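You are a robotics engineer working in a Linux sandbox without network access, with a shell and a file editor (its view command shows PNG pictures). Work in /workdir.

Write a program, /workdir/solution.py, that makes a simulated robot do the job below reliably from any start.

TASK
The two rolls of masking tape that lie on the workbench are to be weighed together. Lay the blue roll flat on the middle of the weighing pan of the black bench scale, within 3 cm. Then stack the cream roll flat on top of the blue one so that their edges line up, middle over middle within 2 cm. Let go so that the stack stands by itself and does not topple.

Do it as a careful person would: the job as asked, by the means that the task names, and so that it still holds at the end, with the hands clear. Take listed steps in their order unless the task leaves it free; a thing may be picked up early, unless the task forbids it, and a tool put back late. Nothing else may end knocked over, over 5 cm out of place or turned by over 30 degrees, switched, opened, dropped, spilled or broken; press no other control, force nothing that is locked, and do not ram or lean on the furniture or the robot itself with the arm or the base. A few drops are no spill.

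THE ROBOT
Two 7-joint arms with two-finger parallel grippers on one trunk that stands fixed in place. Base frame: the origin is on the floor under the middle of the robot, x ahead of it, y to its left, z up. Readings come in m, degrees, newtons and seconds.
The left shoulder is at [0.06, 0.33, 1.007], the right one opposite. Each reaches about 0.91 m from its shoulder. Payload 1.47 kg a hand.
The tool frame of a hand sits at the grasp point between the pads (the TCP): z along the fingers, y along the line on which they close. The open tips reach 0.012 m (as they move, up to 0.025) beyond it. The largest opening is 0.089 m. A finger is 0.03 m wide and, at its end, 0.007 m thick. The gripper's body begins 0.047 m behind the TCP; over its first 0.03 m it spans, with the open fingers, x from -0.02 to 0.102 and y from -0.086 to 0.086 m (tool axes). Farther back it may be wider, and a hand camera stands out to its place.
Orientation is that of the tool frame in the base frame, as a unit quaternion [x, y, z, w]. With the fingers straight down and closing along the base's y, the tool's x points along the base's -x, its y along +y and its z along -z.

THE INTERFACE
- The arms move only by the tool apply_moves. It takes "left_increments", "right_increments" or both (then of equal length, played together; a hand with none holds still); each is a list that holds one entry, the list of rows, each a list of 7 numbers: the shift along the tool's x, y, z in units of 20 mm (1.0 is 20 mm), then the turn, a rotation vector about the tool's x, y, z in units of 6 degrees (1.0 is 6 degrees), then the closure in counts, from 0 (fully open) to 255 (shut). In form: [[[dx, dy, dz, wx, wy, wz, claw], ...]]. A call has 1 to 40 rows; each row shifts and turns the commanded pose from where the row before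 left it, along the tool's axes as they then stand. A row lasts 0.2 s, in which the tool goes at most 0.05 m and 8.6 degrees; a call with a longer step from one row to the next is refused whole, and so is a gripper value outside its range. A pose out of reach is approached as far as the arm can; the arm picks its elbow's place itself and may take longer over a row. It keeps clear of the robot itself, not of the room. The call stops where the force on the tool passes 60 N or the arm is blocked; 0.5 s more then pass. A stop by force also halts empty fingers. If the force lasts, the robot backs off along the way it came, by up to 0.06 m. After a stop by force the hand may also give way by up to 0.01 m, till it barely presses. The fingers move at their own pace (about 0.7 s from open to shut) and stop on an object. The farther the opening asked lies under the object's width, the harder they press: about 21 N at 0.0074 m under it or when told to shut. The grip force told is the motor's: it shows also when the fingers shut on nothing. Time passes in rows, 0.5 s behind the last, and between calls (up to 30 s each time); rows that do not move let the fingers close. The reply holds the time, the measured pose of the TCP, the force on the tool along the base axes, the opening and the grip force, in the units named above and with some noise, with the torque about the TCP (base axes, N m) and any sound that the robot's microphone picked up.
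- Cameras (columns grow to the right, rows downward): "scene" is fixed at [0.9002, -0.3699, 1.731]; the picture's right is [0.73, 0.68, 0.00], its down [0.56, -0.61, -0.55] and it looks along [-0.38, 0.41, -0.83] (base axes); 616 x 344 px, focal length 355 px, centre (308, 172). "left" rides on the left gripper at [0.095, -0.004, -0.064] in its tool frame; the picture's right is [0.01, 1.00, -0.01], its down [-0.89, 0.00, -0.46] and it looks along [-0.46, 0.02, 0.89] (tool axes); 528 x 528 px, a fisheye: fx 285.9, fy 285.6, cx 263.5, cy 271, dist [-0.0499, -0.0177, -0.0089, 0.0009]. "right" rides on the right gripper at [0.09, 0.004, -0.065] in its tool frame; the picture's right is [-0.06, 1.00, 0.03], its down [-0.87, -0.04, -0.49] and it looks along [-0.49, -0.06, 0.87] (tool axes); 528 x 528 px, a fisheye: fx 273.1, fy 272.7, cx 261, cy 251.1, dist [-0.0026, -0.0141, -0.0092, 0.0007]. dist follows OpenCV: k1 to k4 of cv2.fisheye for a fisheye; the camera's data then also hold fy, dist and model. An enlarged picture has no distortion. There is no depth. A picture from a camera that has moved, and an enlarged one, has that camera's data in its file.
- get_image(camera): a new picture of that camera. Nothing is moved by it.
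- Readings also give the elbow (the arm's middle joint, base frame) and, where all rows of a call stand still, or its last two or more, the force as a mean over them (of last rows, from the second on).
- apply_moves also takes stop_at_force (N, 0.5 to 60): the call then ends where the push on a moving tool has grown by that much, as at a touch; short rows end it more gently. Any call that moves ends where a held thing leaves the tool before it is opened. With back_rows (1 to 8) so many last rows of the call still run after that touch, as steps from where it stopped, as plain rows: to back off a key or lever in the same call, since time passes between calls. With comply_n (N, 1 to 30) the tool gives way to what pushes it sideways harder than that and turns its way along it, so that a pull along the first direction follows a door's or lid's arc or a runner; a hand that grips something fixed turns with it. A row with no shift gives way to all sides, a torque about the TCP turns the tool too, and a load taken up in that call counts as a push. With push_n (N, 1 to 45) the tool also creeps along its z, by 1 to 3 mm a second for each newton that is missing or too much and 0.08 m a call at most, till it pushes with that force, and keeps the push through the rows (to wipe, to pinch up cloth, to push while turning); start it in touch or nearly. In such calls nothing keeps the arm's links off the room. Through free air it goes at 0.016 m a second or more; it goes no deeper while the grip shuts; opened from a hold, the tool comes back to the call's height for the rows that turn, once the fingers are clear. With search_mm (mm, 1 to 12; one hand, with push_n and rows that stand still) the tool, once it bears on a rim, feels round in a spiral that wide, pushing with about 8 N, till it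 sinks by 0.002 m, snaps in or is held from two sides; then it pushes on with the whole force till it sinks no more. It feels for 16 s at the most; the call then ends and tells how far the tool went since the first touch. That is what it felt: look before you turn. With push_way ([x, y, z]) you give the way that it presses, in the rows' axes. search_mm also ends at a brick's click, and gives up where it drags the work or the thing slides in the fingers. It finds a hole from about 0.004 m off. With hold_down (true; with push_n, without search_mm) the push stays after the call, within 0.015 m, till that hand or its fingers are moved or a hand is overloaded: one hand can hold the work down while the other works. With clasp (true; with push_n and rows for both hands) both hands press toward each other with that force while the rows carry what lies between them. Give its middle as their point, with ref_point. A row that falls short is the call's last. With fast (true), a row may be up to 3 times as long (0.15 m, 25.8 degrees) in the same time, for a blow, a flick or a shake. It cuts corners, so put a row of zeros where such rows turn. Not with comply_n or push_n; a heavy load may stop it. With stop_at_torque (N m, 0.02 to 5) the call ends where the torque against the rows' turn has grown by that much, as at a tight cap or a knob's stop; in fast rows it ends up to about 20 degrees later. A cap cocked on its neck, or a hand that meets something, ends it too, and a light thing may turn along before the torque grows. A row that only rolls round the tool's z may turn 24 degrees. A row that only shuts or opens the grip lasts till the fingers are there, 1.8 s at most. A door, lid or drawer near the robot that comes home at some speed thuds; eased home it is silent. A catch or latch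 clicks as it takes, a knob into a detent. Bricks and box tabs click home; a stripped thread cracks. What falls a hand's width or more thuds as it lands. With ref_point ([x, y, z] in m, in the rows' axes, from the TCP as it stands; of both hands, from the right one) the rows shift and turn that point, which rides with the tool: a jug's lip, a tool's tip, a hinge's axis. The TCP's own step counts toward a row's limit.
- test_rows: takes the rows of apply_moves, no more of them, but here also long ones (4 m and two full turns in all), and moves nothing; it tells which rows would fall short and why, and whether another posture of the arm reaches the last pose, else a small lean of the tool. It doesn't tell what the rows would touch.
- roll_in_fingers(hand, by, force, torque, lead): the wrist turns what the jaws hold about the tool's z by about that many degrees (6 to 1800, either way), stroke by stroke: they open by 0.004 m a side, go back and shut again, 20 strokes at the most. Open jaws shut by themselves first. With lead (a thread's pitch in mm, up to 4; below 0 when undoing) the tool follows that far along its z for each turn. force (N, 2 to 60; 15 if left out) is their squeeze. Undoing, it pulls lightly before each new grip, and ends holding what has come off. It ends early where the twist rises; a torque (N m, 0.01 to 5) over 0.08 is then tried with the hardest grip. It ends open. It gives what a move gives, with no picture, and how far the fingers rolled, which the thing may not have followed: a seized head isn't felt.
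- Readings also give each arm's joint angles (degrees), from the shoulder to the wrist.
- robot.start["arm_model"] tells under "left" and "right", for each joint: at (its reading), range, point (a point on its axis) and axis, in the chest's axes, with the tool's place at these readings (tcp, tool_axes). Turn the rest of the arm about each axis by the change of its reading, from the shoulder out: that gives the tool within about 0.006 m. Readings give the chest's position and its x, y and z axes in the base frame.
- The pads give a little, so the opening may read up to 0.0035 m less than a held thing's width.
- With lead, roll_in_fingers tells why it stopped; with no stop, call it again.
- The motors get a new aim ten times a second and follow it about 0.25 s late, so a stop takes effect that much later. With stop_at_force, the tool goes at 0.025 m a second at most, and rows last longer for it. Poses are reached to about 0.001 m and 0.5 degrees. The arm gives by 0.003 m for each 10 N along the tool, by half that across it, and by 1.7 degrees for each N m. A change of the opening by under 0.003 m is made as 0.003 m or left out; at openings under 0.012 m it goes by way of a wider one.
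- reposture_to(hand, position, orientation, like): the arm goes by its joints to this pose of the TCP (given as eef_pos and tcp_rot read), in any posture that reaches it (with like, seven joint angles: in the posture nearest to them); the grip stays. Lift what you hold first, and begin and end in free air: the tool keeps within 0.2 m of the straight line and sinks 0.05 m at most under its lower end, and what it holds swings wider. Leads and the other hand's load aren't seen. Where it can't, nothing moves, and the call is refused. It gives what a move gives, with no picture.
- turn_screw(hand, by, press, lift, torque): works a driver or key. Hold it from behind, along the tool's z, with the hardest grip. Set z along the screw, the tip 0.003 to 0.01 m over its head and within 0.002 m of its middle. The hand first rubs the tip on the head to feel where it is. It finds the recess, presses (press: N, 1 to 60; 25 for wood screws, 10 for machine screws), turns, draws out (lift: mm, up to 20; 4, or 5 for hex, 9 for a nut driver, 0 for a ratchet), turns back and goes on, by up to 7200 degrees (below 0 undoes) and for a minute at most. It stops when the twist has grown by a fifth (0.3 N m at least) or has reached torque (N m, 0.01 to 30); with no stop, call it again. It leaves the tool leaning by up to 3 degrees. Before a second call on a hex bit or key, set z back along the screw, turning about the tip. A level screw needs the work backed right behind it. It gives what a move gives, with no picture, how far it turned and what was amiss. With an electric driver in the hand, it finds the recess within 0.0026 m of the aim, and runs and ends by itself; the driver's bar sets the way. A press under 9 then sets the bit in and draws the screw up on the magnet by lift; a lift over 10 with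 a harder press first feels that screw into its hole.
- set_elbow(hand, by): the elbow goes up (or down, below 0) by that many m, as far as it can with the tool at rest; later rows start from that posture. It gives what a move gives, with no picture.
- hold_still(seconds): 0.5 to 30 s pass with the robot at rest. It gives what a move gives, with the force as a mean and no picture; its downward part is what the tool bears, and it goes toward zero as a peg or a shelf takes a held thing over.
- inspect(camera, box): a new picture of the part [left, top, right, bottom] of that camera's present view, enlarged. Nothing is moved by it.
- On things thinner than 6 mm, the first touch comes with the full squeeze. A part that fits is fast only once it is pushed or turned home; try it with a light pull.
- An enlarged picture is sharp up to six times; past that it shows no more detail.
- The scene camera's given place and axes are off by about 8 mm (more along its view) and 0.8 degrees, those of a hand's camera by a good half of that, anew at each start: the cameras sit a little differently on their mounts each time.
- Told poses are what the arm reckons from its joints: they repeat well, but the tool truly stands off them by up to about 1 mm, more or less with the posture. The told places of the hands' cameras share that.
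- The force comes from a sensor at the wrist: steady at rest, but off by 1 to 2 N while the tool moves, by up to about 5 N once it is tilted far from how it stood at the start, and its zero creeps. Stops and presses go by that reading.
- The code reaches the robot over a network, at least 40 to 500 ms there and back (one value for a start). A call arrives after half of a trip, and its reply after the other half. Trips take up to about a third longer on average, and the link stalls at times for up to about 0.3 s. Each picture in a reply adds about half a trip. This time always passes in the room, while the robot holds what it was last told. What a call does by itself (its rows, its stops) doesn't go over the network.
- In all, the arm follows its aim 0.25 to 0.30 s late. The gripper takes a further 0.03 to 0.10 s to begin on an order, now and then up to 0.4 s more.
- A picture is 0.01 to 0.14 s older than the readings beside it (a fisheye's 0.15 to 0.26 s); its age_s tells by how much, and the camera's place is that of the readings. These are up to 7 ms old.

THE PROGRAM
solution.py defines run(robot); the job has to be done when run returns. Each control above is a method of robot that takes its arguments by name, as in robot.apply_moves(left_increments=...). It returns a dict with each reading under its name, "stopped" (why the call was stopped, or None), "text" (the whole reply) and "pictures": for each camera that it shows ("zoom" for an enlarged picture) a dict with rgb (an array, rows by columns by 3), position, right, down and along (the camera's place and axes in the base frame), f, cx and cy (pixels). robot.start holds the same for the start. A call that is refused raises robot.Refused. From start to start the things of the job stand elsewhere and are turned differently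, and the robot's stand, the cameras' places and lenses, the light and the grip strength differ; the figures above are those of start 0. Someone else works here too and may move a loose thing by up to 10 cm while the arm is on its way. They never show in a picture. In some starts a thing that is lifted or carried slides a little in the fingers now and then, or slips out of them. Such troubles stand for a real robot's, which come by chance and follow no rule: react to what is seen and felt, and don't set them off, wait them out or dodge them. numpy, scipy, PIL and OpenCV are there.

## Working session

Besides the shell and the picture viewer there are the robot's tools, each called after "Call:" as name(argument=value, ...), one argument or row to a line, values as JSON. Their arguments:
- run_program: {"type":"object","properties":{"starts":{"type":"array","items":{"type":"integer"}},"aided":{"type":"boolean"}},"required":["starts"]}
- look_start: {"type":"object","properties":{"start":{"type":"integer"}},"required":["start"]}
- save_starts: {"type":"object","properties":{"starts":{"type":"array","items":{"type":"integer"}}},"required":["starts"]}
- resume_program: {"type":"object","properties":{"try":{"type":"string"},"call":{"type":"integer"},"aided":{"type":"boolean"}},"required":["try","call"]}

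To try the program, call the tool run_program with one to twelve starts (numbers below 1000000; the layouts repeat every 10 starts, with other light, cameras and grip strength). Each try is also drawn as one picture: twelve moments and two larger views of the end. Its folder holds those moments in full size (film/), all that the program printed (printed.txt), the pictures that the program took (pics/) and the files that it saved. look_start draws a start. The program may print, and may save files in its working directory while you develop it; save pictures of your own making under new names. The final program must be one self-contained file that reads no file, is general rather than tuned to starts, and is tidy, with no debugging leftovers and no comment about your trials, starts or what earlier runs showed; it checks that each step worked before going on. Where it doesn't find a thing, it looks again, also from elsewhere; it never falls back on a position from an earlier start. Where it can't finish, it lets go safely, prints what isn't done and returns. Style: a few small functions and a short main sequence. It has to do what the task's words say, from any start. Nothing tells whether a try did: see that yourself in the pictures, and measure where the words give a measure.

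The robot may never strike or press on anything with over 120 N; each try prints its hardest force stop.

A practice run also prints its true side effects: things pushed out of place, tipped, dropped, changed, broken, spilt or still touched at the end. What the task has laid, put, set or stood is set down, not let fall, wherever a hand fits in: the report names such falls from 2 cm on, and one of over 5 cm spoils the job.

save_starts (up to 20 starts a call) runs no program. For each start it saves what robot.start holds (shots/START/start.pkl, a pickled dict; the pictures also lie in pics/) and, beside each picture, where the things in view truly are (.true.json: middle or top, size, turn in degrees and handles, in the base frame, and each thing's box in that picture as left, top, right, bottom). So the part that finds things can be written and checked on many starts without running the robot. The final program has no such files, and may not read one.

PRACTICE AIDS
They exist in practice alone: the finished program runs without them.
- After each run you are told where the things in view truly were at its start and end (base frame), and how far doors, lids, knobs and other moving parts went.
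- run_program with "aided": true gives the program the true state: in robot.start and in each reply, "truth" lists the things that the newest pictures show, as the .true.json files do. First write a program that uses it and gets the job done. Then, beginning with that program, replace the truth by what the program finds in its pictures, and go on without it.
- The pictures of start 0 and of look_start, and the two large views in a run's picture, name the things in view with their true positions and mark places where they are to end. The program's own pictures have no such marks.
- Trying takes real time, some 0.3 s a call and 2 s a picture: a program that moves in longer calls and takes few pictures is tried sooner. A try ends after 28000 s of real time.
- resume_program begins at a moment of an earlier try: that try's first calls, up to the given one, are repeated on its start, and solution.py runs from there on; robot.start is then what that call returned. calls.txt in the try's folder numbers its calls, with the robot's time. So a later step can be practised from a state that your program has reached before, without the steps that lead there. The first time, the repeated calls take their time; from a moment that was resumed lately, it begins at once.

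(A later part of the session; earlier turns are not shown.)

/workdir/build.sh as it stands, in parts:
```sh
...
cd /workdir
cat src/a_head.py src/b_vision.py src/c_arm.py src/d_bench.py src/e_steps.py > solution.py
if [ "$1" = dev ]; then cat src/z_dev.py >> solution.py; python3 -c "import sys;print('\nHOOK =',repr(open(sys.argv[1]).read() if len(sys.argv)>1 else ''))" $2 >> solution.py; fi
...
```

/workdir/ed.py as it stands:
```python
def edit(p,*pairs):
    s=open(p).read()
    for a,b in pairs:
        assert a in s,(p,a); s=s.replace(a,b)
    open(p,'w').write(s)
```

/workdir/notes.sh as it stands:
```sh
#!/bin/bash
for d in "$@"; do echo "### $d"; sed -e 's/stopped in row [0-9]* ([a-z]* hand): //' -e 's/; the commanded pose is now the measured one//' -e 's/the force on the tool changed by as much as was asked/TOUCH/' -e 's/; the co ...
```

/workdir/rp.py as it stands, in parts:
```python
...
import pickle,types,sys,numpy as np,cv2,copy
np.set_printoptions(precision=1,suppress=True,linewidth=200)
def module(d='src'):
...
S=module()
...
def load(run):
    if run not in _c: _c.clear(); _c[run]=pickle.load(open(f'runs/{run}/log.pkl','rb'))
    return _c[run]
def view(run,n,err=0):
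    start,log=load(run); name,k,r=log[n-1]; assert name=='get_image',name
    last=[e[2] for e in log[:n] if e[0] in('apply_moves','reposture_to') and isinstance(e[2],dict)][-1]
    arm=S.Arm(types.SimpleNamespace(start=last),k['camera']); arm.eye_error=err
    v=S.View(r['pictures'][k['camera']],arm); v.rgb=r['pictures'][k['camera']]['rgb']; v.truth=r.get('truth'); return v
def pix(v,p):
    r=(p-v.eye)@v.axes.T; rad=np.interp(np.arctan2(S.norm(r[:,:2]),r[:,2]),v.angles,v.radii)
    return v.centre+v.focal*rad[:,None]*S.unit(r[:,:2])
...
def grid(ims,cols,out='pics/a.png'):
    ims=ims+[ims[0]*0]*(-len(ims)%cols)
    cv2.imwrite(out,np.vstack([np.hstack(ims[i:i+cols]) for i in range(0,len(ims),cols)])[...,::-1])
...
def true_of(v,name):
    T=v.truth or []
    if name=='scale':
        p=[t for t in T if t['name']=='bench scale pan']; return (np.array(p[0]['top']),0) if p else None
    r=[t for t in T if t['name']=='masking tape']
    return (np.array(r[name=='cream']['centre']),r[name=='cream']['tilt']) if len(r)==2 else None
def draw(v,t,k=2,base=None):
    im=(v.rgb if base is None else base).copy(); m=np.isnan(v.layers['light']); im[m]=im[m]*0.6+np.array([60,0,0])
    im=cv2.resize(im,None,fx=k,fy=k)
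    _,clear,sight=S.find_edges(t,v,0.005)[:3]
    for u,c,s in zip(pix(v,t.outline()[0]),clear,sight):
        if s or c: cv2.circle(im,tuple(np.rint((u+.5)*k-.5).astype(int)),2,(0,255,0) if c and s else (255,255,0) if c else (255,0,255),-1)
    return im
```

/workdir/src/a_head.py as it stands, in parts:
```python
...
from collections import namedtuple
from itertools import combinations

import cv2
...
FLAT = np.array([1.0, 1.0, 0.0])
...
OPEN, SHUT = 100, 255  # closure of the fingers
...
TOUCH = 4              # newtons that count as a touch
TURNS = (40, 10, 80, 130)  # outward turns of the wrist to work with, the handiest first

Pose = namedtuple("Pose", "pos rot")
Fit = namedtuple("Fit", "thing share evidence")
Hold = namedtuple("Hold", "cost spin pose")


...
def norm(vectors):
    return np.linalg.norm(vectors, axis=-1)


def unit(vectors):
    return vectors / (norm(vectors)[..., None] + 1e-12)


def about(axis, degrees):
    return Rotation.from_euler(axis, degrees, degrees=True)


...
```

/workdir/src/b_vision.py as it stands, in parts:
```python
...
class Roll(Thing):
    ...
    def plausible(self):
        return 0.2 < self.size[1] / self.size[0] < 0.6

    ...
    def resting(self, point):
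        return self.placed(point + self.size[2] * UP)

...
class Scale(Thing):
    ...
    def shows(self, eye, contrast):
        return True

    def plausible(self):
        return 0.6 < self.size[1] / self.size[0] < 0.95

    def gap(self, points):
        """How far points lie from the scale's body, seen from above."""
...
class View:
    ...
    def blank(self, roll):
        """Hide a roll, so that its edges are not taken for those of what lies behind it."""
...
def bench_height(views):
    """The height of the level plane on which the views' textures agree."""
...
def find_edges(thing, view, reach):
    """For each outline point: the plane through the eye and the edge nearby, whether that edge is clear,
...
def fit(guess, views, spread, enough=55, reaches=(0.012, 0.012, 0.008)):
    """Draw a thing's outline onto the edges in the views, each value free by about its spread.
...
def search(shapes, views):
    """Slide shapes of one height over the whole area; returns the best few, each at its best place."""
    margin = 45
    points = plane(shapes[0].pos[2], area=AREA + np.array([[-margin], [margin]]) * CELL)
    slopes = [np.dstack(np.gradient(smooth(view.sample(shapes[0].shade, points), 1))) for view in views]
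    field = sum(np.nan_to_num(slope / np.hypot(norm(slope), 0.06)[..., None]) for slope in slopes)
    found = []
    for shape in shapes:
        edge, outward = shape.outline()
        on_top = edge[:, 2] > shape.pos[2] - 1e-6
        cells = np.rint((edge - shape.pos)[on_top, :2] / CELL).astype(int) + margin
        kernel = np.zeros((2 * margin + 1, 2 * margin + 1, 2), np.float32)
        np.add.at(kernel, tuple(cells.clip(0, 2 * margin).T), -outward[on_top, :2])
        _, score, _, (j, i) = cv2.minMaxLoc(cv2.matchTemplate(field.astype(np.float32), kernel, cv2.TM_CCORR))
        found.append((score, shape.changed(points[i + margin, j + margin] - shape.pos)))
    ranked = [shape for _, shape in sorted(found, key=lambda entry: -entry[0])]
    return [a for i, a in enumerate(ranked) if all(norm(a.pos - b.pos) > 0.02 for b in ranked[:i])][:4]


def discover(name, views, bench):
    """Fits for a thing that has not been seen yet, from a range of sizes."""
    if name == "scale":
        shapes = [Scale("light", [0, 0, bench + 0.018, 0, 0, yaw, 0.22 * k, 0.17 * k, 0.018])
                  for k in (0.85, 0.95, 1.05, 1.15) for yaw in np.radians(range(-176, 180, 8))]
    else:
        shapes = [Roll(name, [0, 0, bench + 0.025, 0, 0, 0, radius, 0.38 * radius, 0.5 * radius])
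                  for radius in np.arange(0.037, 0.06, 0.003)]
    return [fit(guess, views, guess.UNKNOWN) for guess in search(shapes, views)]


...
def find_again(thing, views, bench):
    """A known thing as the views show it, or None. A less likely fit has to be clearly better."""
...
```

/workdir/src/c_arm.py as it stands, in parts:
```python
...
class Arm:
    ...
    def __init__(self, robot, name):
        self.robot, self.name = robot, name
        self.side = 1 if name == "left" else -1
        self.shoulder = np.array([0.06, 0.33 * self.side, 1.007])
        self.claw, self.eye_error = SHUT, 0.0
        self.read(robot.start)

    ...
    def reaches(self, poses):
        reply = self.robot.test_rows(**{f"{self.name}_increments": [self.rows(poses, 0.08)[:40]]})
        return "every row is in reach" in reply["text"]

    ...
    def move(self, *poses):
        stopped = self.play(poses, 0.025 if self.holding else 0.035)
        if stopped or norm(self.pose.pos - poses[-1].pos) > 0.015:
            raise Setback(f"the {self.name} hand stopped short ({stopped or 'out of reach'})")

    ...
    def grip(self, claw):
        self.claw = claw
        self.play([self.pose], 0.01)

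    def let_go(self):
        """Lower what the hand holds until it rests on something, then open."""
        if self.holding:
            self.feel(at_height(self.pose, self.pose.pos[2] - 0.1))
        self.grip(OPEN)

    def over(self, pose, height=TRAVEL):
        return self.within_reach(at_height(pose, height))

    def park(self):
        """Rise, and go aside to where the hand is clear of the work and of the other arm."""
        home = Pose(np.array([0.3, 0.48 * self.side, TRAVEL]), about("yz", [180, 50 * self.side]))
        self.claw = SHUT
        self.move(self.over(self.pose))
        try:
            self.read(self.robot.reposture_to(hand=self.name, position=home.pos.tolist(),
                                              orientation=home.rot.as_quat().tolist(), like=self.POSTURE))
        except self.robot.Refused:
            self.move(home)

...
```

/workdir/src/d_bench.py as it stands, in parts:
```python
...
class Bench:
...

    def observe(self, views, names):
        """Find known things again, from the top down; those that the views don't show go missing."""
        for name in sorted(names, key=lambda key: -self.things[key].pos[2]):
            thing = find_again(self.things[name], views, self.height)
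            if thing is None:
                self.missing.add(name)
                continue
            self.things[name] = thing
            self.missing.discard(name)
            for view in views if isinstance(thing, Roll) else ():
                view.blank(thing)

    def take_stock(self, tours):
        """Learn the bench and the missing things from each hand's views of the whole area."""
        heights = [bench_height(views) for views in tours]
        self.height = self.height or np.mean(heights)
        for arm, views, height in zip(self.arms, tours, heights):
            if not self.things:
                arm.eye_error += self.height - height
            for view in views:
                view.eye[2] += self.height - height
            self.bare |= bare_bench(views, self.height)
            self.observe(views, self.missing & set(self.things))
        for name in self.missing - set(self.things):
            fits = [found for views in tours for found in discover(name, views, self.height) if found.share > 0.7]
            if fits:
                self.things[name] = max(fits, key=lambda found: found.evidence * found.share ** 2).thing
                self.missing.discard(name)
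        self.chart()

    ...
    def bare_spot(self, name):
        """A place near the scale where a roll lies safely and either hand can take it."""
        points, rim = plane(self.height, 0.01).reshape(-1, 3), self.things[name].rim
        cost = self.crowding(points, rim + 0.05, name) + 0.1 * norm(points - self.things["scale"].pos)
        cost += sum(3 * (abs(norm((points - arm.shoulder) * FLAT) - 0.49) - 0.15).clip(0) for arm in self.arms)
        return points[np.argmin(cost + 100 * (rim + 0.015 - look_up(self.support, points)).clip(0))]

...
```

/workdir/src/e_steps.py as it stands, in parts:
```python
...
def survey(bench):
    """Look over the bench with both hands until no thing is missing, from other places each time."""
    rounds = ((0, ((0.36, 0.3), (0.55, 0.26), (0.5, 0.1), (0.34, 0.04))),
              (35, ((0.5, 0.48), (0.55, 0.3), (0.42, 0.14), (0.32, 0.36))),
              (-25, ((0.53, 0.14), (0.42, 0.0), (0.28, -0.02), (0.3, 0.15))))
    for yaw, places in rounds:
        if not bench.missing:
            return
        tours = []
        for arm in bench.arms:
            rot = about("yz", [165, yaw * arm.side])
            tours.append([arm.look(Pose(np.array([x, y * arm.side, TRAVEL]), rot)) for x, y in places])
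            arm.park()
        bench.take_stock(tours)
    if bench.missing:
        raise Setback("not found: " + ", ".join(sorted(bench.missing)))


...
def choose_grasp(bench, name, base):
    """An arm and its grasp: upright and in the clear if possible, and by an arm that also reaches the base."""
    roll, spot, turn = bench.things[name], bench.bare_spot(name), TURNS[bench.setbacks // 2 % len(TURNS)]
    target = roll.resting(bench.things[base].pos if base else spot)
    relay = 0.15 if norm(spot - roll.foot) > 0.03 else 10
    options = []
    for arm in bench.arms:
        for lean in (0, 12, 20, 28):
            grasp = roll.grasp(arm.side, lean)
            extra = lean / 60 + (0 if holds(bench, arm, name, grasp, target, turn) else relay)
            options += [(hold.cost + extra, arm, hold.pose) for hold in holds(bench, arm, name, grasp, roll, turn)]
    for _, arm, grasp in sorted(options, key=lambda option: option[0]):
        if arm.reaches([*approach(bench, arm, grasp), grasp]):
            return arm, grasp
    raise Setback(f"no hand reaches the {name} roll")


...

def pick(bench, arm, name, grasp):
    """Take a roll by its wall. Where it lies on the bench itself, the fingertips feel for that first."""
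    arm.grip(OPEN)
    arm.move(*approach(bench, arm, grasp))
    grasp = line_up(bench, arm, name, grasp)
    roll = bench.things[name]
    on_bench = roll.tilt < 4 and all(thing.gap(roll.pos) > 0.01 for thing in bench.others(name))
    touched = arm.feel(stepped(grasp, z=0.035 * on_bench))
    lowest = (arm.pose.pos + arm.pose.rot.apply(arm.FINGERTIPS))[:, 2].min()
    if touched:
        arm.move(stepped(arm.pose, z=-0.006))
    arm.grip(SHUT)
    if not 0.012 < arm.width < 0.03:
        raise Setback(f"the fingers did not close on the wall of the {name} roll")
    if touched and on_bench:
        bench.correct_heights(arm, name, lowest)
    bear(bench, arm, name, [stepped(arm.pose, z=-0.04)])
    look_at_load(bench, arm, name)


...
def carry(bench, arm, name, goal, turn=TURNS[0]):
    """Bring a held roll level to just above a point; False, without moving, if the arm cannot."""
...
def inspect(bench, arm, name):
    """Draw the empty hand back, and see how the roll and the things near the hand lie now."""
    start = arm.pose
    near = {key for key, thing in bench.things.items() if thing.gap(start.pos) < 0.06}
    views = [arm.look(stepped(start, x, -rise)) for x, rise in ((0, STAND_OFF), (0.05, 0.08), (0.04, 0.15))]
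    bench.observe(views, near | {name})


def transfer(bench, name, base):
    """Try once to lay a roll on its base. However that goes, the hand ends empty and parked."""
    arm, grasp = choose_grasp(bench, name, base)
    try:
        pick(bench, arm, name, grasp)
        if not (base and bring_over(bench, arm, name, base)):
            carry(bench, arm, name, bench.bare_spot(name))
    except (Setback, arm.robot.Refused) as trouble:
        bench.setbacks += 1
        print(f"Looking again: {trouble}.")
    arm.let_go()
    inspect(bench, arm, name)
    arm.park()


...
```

View /workdir/pics/a.png

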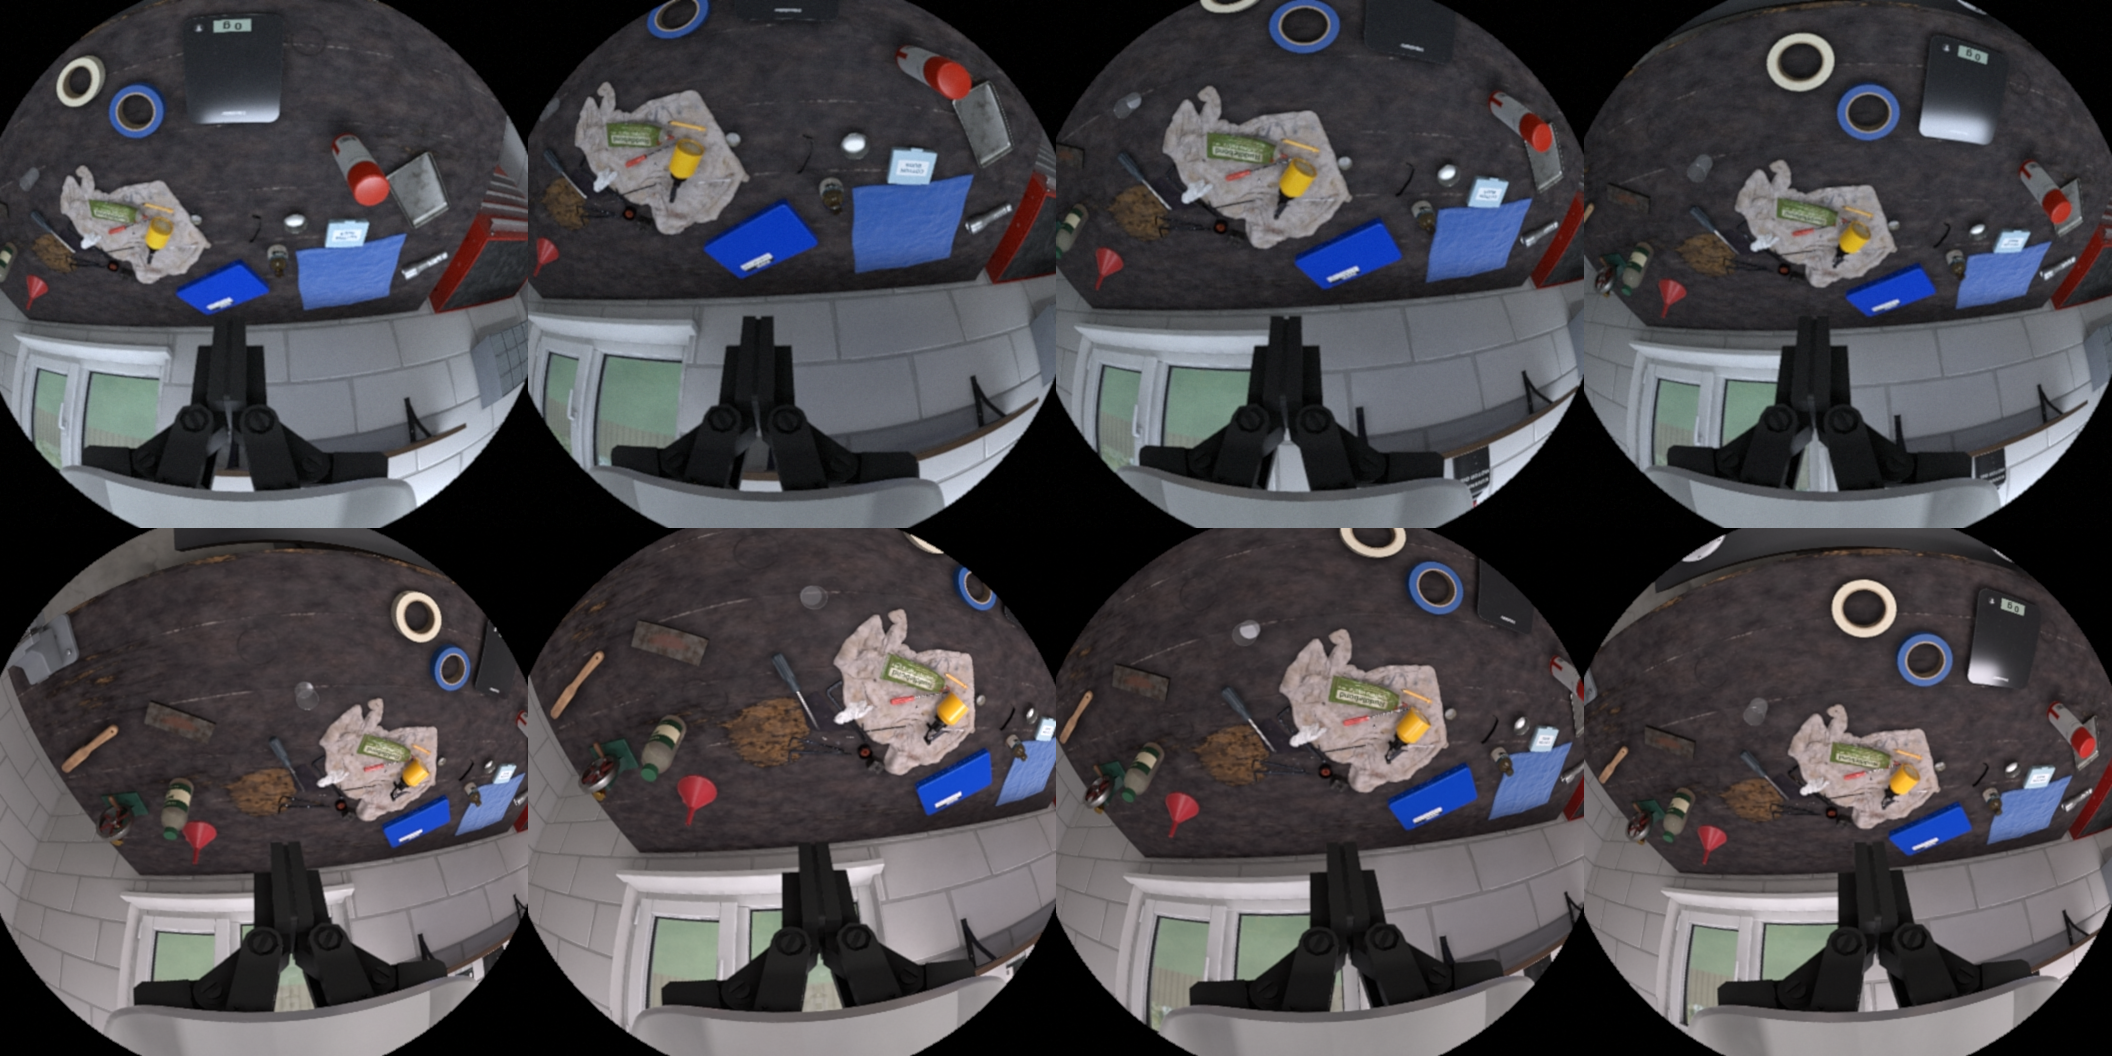

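```bash
cd /workdir && cat > e1.py <<'EOF'
from ed import edit
edit('src/b_vision.py',
("""    field = sum(np.nan_to_num(slope / np.hypot(norm(slope), 0.06)[..., None]) for slope in slopes)
""","""    slopes = slopes / np.hypot(norm(slopes), 0.06)[..., None]
    field = np.nansum(slopes, 0) / np.isfinite(slopes).sum(0).clip(2)
"""),
("0.6 < self.size[1] / self.size[0] < 0.95","0.66 < self.size[1] / self.size[0] < 0.92"))
EOF
python3 e1.py; cat > t4.py <<'EOF'
from rp import *
import glob,os
from multiprocessing import Pool
def one(run):
    start,log=load(run); out=[]
    ns=[]
    for i,e in enumerate(log):
        if e[0]=='test_rows': break
        if e[0]=='get_image': ns.append(i+1)
    k=[log[n-1][1]['camera'] for n in ns].index('right')
    V=[view(run,n) for n in ns[:2*k]]
    tours=(V[:k],V[k:]); hs=[S.bench_height(t) for t in tours]
    V[0].truth=start.get('truth')
    for name in ('scale','blue','cream'):
        F=[f for t,h in zip(tours,hs) for f in S.discover(name,t,h)]
        tt=true_of(V[0],name)
        tt=tt[0] if tt else max(F,key=lambda f:f.evidence*f.share**4).thing.pos
        good=lambda f: S.norm((f.thing.pos-tt)[:2])<0.03
        out.append(name[0]+': '+' '.join(f'{100*f.share:.0f}/{f.evidence/1000:.0f}' for f in F if good(f))+' x '+' '.join(f'{100*f.share:.0f}/{f.evidence/1000:.0f}' for f in sorted(F,key=lambda f:-f.share) if not good(f) and f.share>0.55))
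    return run+'  '+' | '.join(out)
runs=sys.argv[1:] or sorted(os.path.basename(os.path.dirname(p)) for p in glob.glob('runs/00[4-9]*/log.pkl'))
with Pool(4) as p:
    for r in p.imap(one,[r.replace('runs/','') for r in runs]): print(r)
EOF
nproc; time python3 t4.py
```

```text
2
004_start10  s: 97/109 94/109 x 73/69 60/79 | b: 100/216 97/212 99/251 x  | c: 100/288 99/155 x 
004_start12  s: 97/151 98/123 x 82/80 73/106 | b: 100/333 100/315 x  | c: 96/316 28/90 95/316 x 
005_start11  s: 96/116 59/74 96/128 88/115 x 69/103 66/96 | b: 100/280 99/139 98/138 x  | c: 100/296 99/289 x 
005_start13  s: 90/150 77/130 95/87 x 74/51 60/89 | b: 99/323 99/351 x  | c: 98/338 97/353 x 
005_start14  s: 92/103 97/131 x 70/96 | b: 100/282 98/114 0/0 x  | c: 100/259 99/263 x 100/283 95/105
005_start15  s: 81/137 96/151 x 79/102 71/106 60/76 | b: 97/311 96/308 97/346 x  | c: 99/152 93/343 x 
005_start16  s: 89/135 43/65 96/124 x 77/85 66/100 57/69 | b: 100/323 99/302 x  | c: 99/310 99/320 x 
005_start17  s: 94/147 95/133 x 73/93 66/103 | b: 99/294 100/334 x  | c: 100/311 100/325 x 
005_start18  s: 98/120 97/130 x 68/106 67/98 | b: 100/238 99/117 98/116 x  | c: 100/294 100/284 x 
005_start19  s: 98/147 95/129 x 69/95 64/97 64/97 | b: 100/284 98/301 x  | c: 99/316 99/308 x 
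006_start18  s: 94/150 89/129 x 70/87 69/108 68/52 | b: 100/290 100/300 98/296 x  | c: 100/275 99/350 x 
006_start19  s: 97/125 94/118 x 76/80 70/75 | b: 99/290 99/316 x  | c: 98/316 98/314 x 
006_start20  s: 95/153 95/134 x 76/96 70/116 59/59 | b: 99/340 99/339 99/329 x  | c: 100/301 100/330 x 
006_start21  s: 89/143 87/129 x 64/91 | b: 99/291 99/291 100/296 98/292 x  | c: 97/246 99/351 x 
006_start22  s: 86/87 x 86/52 72/84 71/72 67/69 | b: 99/286 100/252 x  | c: 100/167 100/207 x 
006_start23  s: 98/105 94/54 x 86/55 | b: 100/284 98/361 x  | c: 98/156 100/214 x 
006_start24  s: 83/126 97/112 x 80/70 56/93 | b: 100/295 99/291 100/315 x  | c: 99/348 100/344 x 
006_start25  s: 100/108 97/81 x 86/56 69/108 63/98 62/73 | b: 100/299 100/365 x  | c: 97/75 93/136 x 56/143
real	1m21.369s
user	2m39.652s
sys	0m1.724s
```

```bash
cd /workdir && cat > t5.py <<'EOF'
from rp import *
ims=[]
for run,name in (('005_start14','cream'),('006_start22','scale'),('006_start23','scale'),('006_start25','scale'),('004_start12','scale'),('006_start24','scale')):
    start,log=load(run)
    ns=[]
    for i,e in enumerate(log):
        if e[0]=='test_rows': break
        if e[0]=='get_image': ns.append(i+1)
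    k=[log[n-1][1]['camera'] for n in ns].index('right')
    V=[view(run,n) for n in ns[:2*k]]
    if name=='cream': print([(t['name'],t.get('centre')) for t in start['truth'] if 'tape' in t['name']])
    for t in (V[:k],V[k:]):
        for f in S.discover(name,t,S.bench_height(t)):
            if f.share>=0.79:
                print(len(ims),run,np.round(f.thing.pos,3),np.round(1000*f.thing.size),round(f.share,2),round(f.evidence/1000))
                v=max(t,key=lambda v:S.find_edges(f.thing,v,0.005)[2].sum()/S.norm(v.eye-f.thing.pos))
                im=np.pad(draw(v,f.thing,2),((200,200),(200,200),(0,0))); u=(pix(v,f.thing.pos[None])[0]*2).astype(int).clip(0,1056)+200
                ims.append(im[u[1]-150:u[1]+150,u[0]-150:u[0]+150])
grid(ims,6)
EOF
sed -i 's/precision=1/precision=3/' rp.py; python3 t5.py
```

```text
[('masking tape', [0.733, -0.192, 0.944]), ('masking tape', [0.564, 0.05, 0.944])]
0 005_start14 [0.568 0.048 0.959] [49. 22. 25.] 1.0 259
1 005_start14 [ 0.737 -0.194  0.959] [41.  9. 22.] 1.0 283
2 005_start14 [0.567 0.052 0.955] [50. 22. 25.] 0.99 263
3 005_start14 [ 0.736 -0.19   0.955] [41.  9. 20.] 0.95 105
4 006_start22 [0.342 0.277 0.859] [204. 163.  18.] 0.86 87
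5 006_start22 [0.14  0.276 0.859] [225. 165.  18.] 0.86 52
6 006_start23 [0.395 0.257 0.931] [228. 176.  18.] 0.98 105
7 006_start23 [0.183 0.251 0.931] [222. 179.  18.] 0.86 55
8 006_start23 [0.399 0.256 0.932] [229. 185.  18.] 0.94 54
9 006_start25 [0.411 0.12  0.936] [229. 179.  18.] 1.0 108
10 006_start25 [0.195 0.125 0.934] [229. 181.  18.] 0.86 56
11 006_start25 [0.413 0.118 0.941] [229. 177.  18.] 0.97 81
12 004_start12 [0.346 0.282 0.853] [204. 161.  18.] 0.97 151
13 004_start12 [0.341 0.279 0.856] [205. 165.  18.] 0.98 123
14 004_start12 [0.132 0.279 0.857] [237. 168.  18.] 0.82 80
15 006_start24 [0.683 0.247 0.949] [229. 180.  18.] 0.83 126
16 006_start24 [0.679 0.253 0.957] [228. 179.  18.] 0.97 112
17 006_start24 [0.463 0.243 0.957] [231. 181.  18.] 0.8 70
```

View /workdir/pics/a.png

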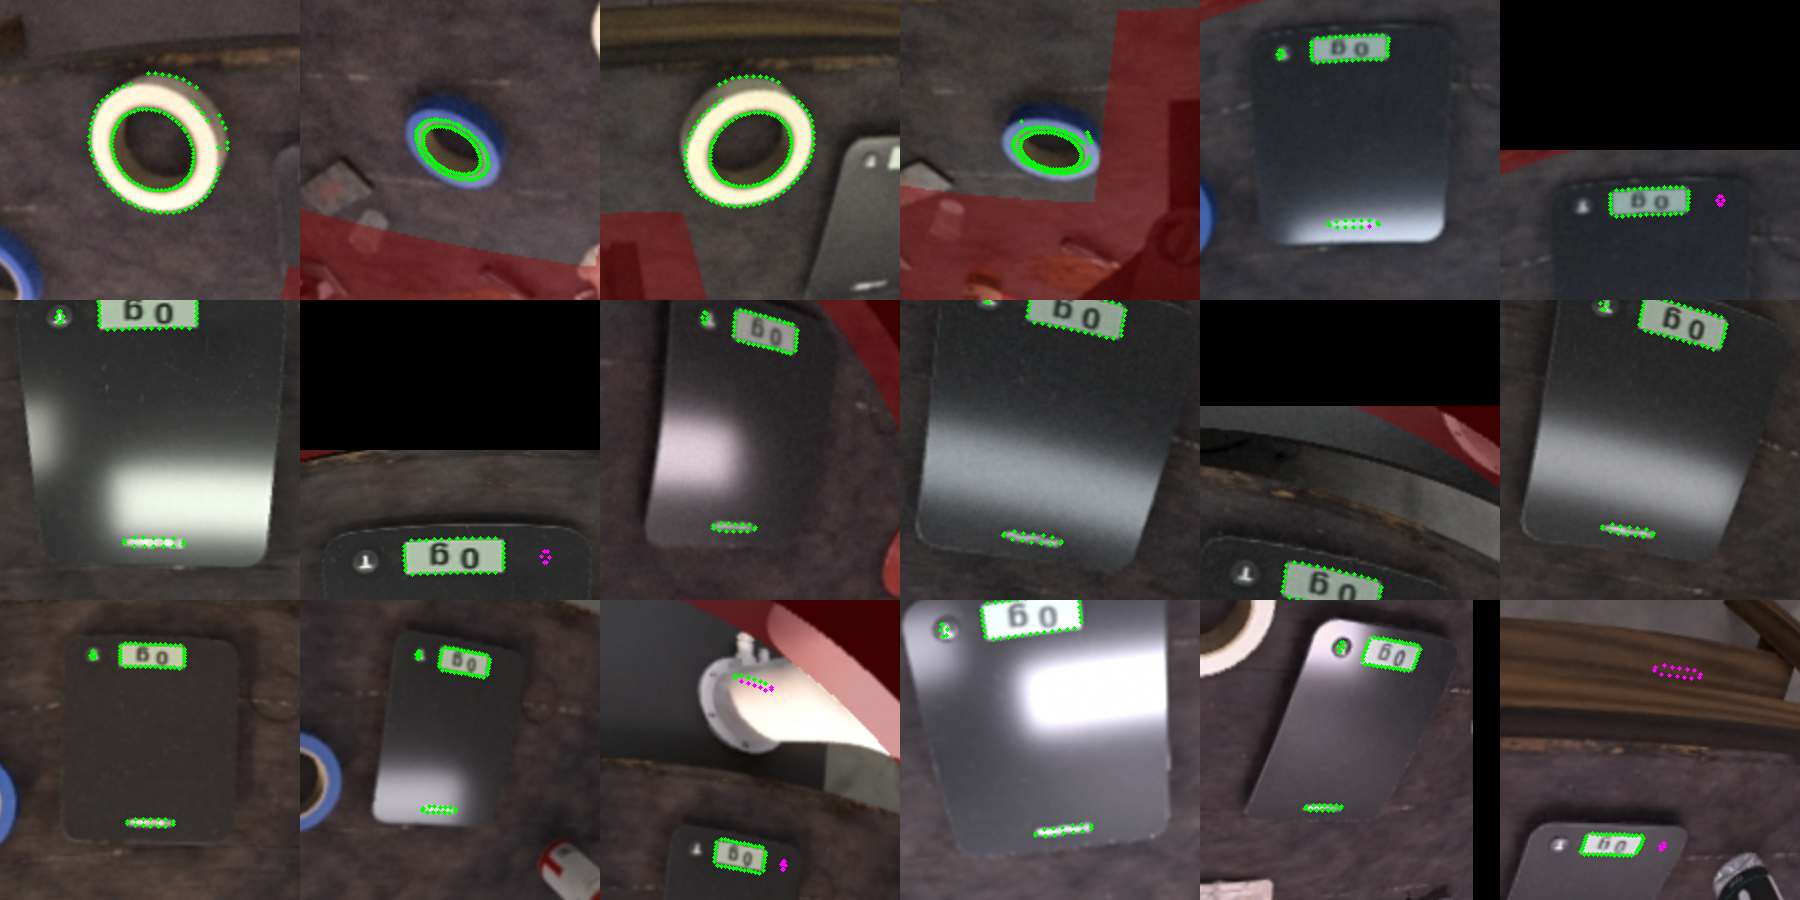

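```bash
cd /workdir && grep -h stock runs/00[456]*/notes.txt | sed 's/.*\[\[/[[/' | python3 -c "
import sys,numpy as np
a=np.array([eval(l) for l in sys.stdin if l.count('[')==4])
r=a[:,:,1]/a[:,:,0]; print(r.min(0),r.max(0)); print(a.min(0),a.max(0))"; W=200 ./notes.sh 006_start23 | head -30
```

```text
[0.29433962 0.3943662  0.77246822] [0.34155598 0.45495495 0.94719054]
[[ 46.5  14.2  21.8]
 [ 43.9  17.8  21.5]
 [203.4 159.8  18. ]] [[ 53.5  18.   27.5]
 [ 51.   22.4  26. ]
 [236.7 224.2  18. ]]
### 006_start23
[ 24 t= 35.9] stock 0.917 blue [ 0.45 -0.124 0.931] tilt 0 err [ 4 -4 -1] tt 0 | cream [ 0.301 -0.07 0.932] tilt 0 err [ 4 -4 0] tt 0 | scale MISSING l0 l0 l64 l59 l61 l0 l34 l60 b100 b98 c0 c98 c36 c
[ 44 t= 72.1] stock 0.917 blue [ 0.45 -0.124 0.931] tilt 0 err [ 4 -4 -1] tt 0 | cream [ 0.301 -0.07 0.932] tilt 0 err [ 4 -4 0] tt 0 | scale [0.396 0.257 0.934] err [ 0 -1 -4] tt 0 l99 l73 l36 l56 l5
[ 45 t= 72.1] == GRASP blue -> scale right [ 0.433 -0.171 0.947] [-20. 0. 0.]
[ 49 t= 87.1] observe 1 blue [ 0.451 -0.126 0.927] tilt 0 err [ 5 -6 -5] tt 0 b100
[ 51 t= 88.6] observe 1 blue [ 0.452 -0.126 0.927] tilt 0 err [ 6 -6 -5] tt 0 b100
[ 52 t= 93.7] stopped right TOUCH [0.4343, -0.1735, 0.9413] [0.3, -0.6, 0.2] 0.054
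[ 54 t= 96.3] bench 0.9189 right eye 0.0082
[ 56 t= 97.7] observe 1 blue [ 0.459 -0.136 0.972] tilt 0 err [ 7 -7 0] tt 0 b22 b100
[ 58 t=103.4] carry blue [0.396 0.257 0.936] True [20. -0. 0.] 0.0211
[ 59 t=103.4] observe 1 blue [0.395 0.256 0.976] tilt 0 err [ 9 -1 0] tt 0 | scale [0.402 0.256 0.94 ] err [ 6 -2 2] tt 0 b100 l95
[ 61 t=105.3] carry blue [0.402 0.256 0.94 ] True [20. -0. -0.] 0.0211
[ 62 t=105.3] observe 1 blue [0.402 0.256 0.974] tilt 0 err [ 9 -1 1] tt 0 | scale [0.402 0.256 0.941] err [ 6 -2 3] tt 0 b100 l95
[ 63 t=108.6] stopped right TOUCH [0.4078, 0.212, 0.9666] [-0.2, -0.9, 0.7] 0.0211
[ 70 t=115.2] observe 3 blue [0.402 0.256 0.952] tilt 0 err [ 8 -1 1] tt 0 | scale [0.402 0.256 0.94 ] err [ 6 -2 2] tt 0 b93 l95
[ 73 t=119.9] == GRASP cream -> blue right [ 0.301 -0.119 0.951] [0. 0. 0.]
[ 77 t=127.7] observe 1 cream [ 0.303 -0.071 0.934] tilt 0 err [ 6 -5 2] tt 0 c99
[ 78 t=133.4] stopped right TOUCH [0.3021, -0.1187, 0.9414] [-0.1, -0.4, 0.5] 0.054
[ 80 t=136.1] bench 0.9191 right eye 0.0052
[ 82 t=137.4] observe 1 cream [ 0.307 -0.077 0.972] tilt 0 err [ 6 -6 0] tt 0 c100
[ 82 t=137.4] carry cream [0.402 0.256 0.965] False [-0. 0. -0.] 0.0208
[ 84 t=140.8] carry cream [0.4 0.05 0.919] True [ 0. -0. -0.] 0.0208
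[ 85 t=144.6] stopped right TOUCH [0.3946, 0.0091, 0.9479] [0.2, -0.4, 0.3] 0.0208
[ 92 t=151.1] observe 3 cream [0.399 0.051 0.931] tilt 0 err [ 5 -5 -1] tt 0 c17 c16 c44 c98
[ 95 t=155.7] == GRASP cream -> blue right [0.399 0.003 0.948] [-0. 0. -0.]
[ 99 t=164.0] observe 1 cream [0.399 0.051 0.931] tilt 0 err [ 5 -5 -1] tt 0 c99
[100 t=169.2] stopped right TOUCH [0.3994, 0.003, 0.9414] [0.0, -0.9, 0.6] 0.054
[102 t=171.9] bench 0.9189 right eye 0.005
[104 t=173.2] observe 1 cream [0.404 0.044 0.972] tilt 0 err [ 5 -6 0] tt 0 c100
[104 t=173.2] carry cream [0.402 0.256 0.965] False [0. 0. 0.] 0.0204
```

```bash
cd /workdir && cat > e2.py <<'EOF'
from ed import edit
edit('src/a_head.py',
("from itertools import combinations\n","from contextlib import contextmanager\nfrom itertools import combinations\n"),
("""the handiest first
""","""the handiest first
TOURS = (                  # yaw and places of the left hand for looking over the bench; mirrored for the right
    (0, ((0.3, 0.3), (0.44, 0.3), (0.58, 0.22), (0.48, 0.06), (0.28, 0.08))),
    (35, ((0.28, 0.42), (0.5, 0.48), (0.58, 0.3), (0.42, 0.1), (0.26, 0.16))),
    (-25, ((0.53, 0.12), (0.42, 0.0), (0.22, -0.02), (0.24, 0.16), (0.4, 0.18))))
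"""))
edit('src/b_vision.py',("0.2 < self.size[1] / self.size[0] < 0.6","0.23 < self.size[1] / self.size[0] < 0.6"))
edit('src/c_arm.py',
("""        self.claw, self.eye_error = SHUT, 0.0
""","""        self.claw = OPEN
        self.eye_error = 0.0  # how much higher things are than the camera shows them
        self.reserve = 0.025  # reach to spare when planning where the arm can bring a roll
"""),
("""        self.claw = SHUT
        self.move(self.over(self.pose))""","""        self.move(self.over(self.pose))"""))
edit('src/d_bench.py',
('''    def observe(self, views, names):
        """Find known things again, from the top down; those that the views don't show go missing."""
        for name in sorted(names, key=lambda key: -self.things[key].pos[2]):
            thing = find_again(self.things[name], views, self.height)
            if thing is None:
                self.missing.add(name)
                continue
            self.things[name] = thing
            self.missing.discard(name)
            for view in views if isinstance(thing, Roll) else ():
                view.blank(thing)
''','''    def record(self, name, thing, views):
        """Note a thing as found in the views, or, if it is None, as missing."""
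        if thing is None:
            self.missing.add(name)
            return
        self.things[name] = thing
        self.missing.discard(name)
        for view in views if isinstance(thing, Roll) else ():
            view.blank(thing)

    def observe(self, views, names):
        """Find known things again, from the top down."""
        for name in sorted(names, key=lambda key: -self.things[key].pos[2]):
            self.record(name, find_again(self.things[name], views, self.height), views)
'''),
('''        for name in self.missing - set(self.things):
            fits = [found for views in tours for found in discover(name, views, self.height) if found.share > 0.7]
            if fits:
                self.things[name] = max(fits, key=lambda found: found.evidence * found.share ** 2).thing
                self.missing.discard(name)
''','''        for name in sorted(self.missing - set(self.things)):
            self.record(name, discover(name, tours, self.height), sum(tours, []))
'''))
edit('src/b_vision.py',
('''def discover(name, views, bench):
    """Fits for a thing that has not been seen yet, from a range of sizes."""''',
'''def discover(name, tours, bench):
    """A thing of unknown size and place as the views of one hand show it best, or None."""'''),
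('''    return [fit(guess, views, guess.UNKNOWN) for guess in search(shapes, views)]
''','''    fits = [fit(guess, views, guess.UNKNOWN) for views in tours for guess in search(shapes, views)]
    best = max(fits, key=lambda found: found.evidence * found.share ** 3)
    return best.thing if best.share > 0.8 else None
'''))
edit('src/e_steps.py',
('''    rounds = ((0, ((0.36, 0.3), (0.55, 0.26), (0.5, 0.1), (0.34, 0.04))),
              (35, ((0.5, 0.48), (0.55, 0.3), (0.42, 0.14), (0.32, 0.36))),
              (-25, ((0.53, 0.14), (0.42, 0.0), (0.28, -0.02), (0.3, 0.15))))
    for yaw, places in rounds:''','''    for yaw, places in TOURS:'''),
('''            rot = about("yz", [165, yaw * arm.side])
''','''            arm.grip(SHUT)
            rot = about("yz", [170, yaw * arm.side])
'''),
('''    target = roll.resting(bench.things[base].pos if base else spot)
''','''    goal = bench.things[base].pos if base else spot
'''),
('''    for arm in bench.arms:
        for lean in''','''    for arm in bench.arms:
        target = roll.resting(goal + arm.reserve * unit((goal - arm.shoulder) * FLAT))
        for lean in'''),
('''            return True
    return False


def bring_over''','''            return True
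    arm.reserve += 0.02
    return False


def bring_over'''),
('''def transfer(bench, name, base):''','''@contextmanager
def attempt(bench, arm):
    """Count a setback in the enclosed steps and go on behind them."""
    try:
        yield
    except (Setback, arm.robot.Refused) as trouble:
        bench.setbacks += 1
        print(f"Looking again: {trouble}.")


def transfer(bench, name, base):'''),
('''    try:
        pick(bench''','''    with attempt(bench, arm):
        pick(bench'''),
('''            carry(bench, arm, name, bench.bare_spot(name))
    except (Setback, arm.robot.Refused) as trouble:
        bench.setbacks += 1
        print(f"Looking again: {trouble}.")
    arm.let_go()
    inspect(bench, arm, name)
''','''            carry(bench, arm, name, bench.bare_spot(name))
    arm.let_go()
    bench.missing.add(name)
    with attempt(bench, arm):
        inspect(bench, arm, name)
'''))
EOF
python3 e2.py && ./build.sh dev
```

```text
857 solution.py
```

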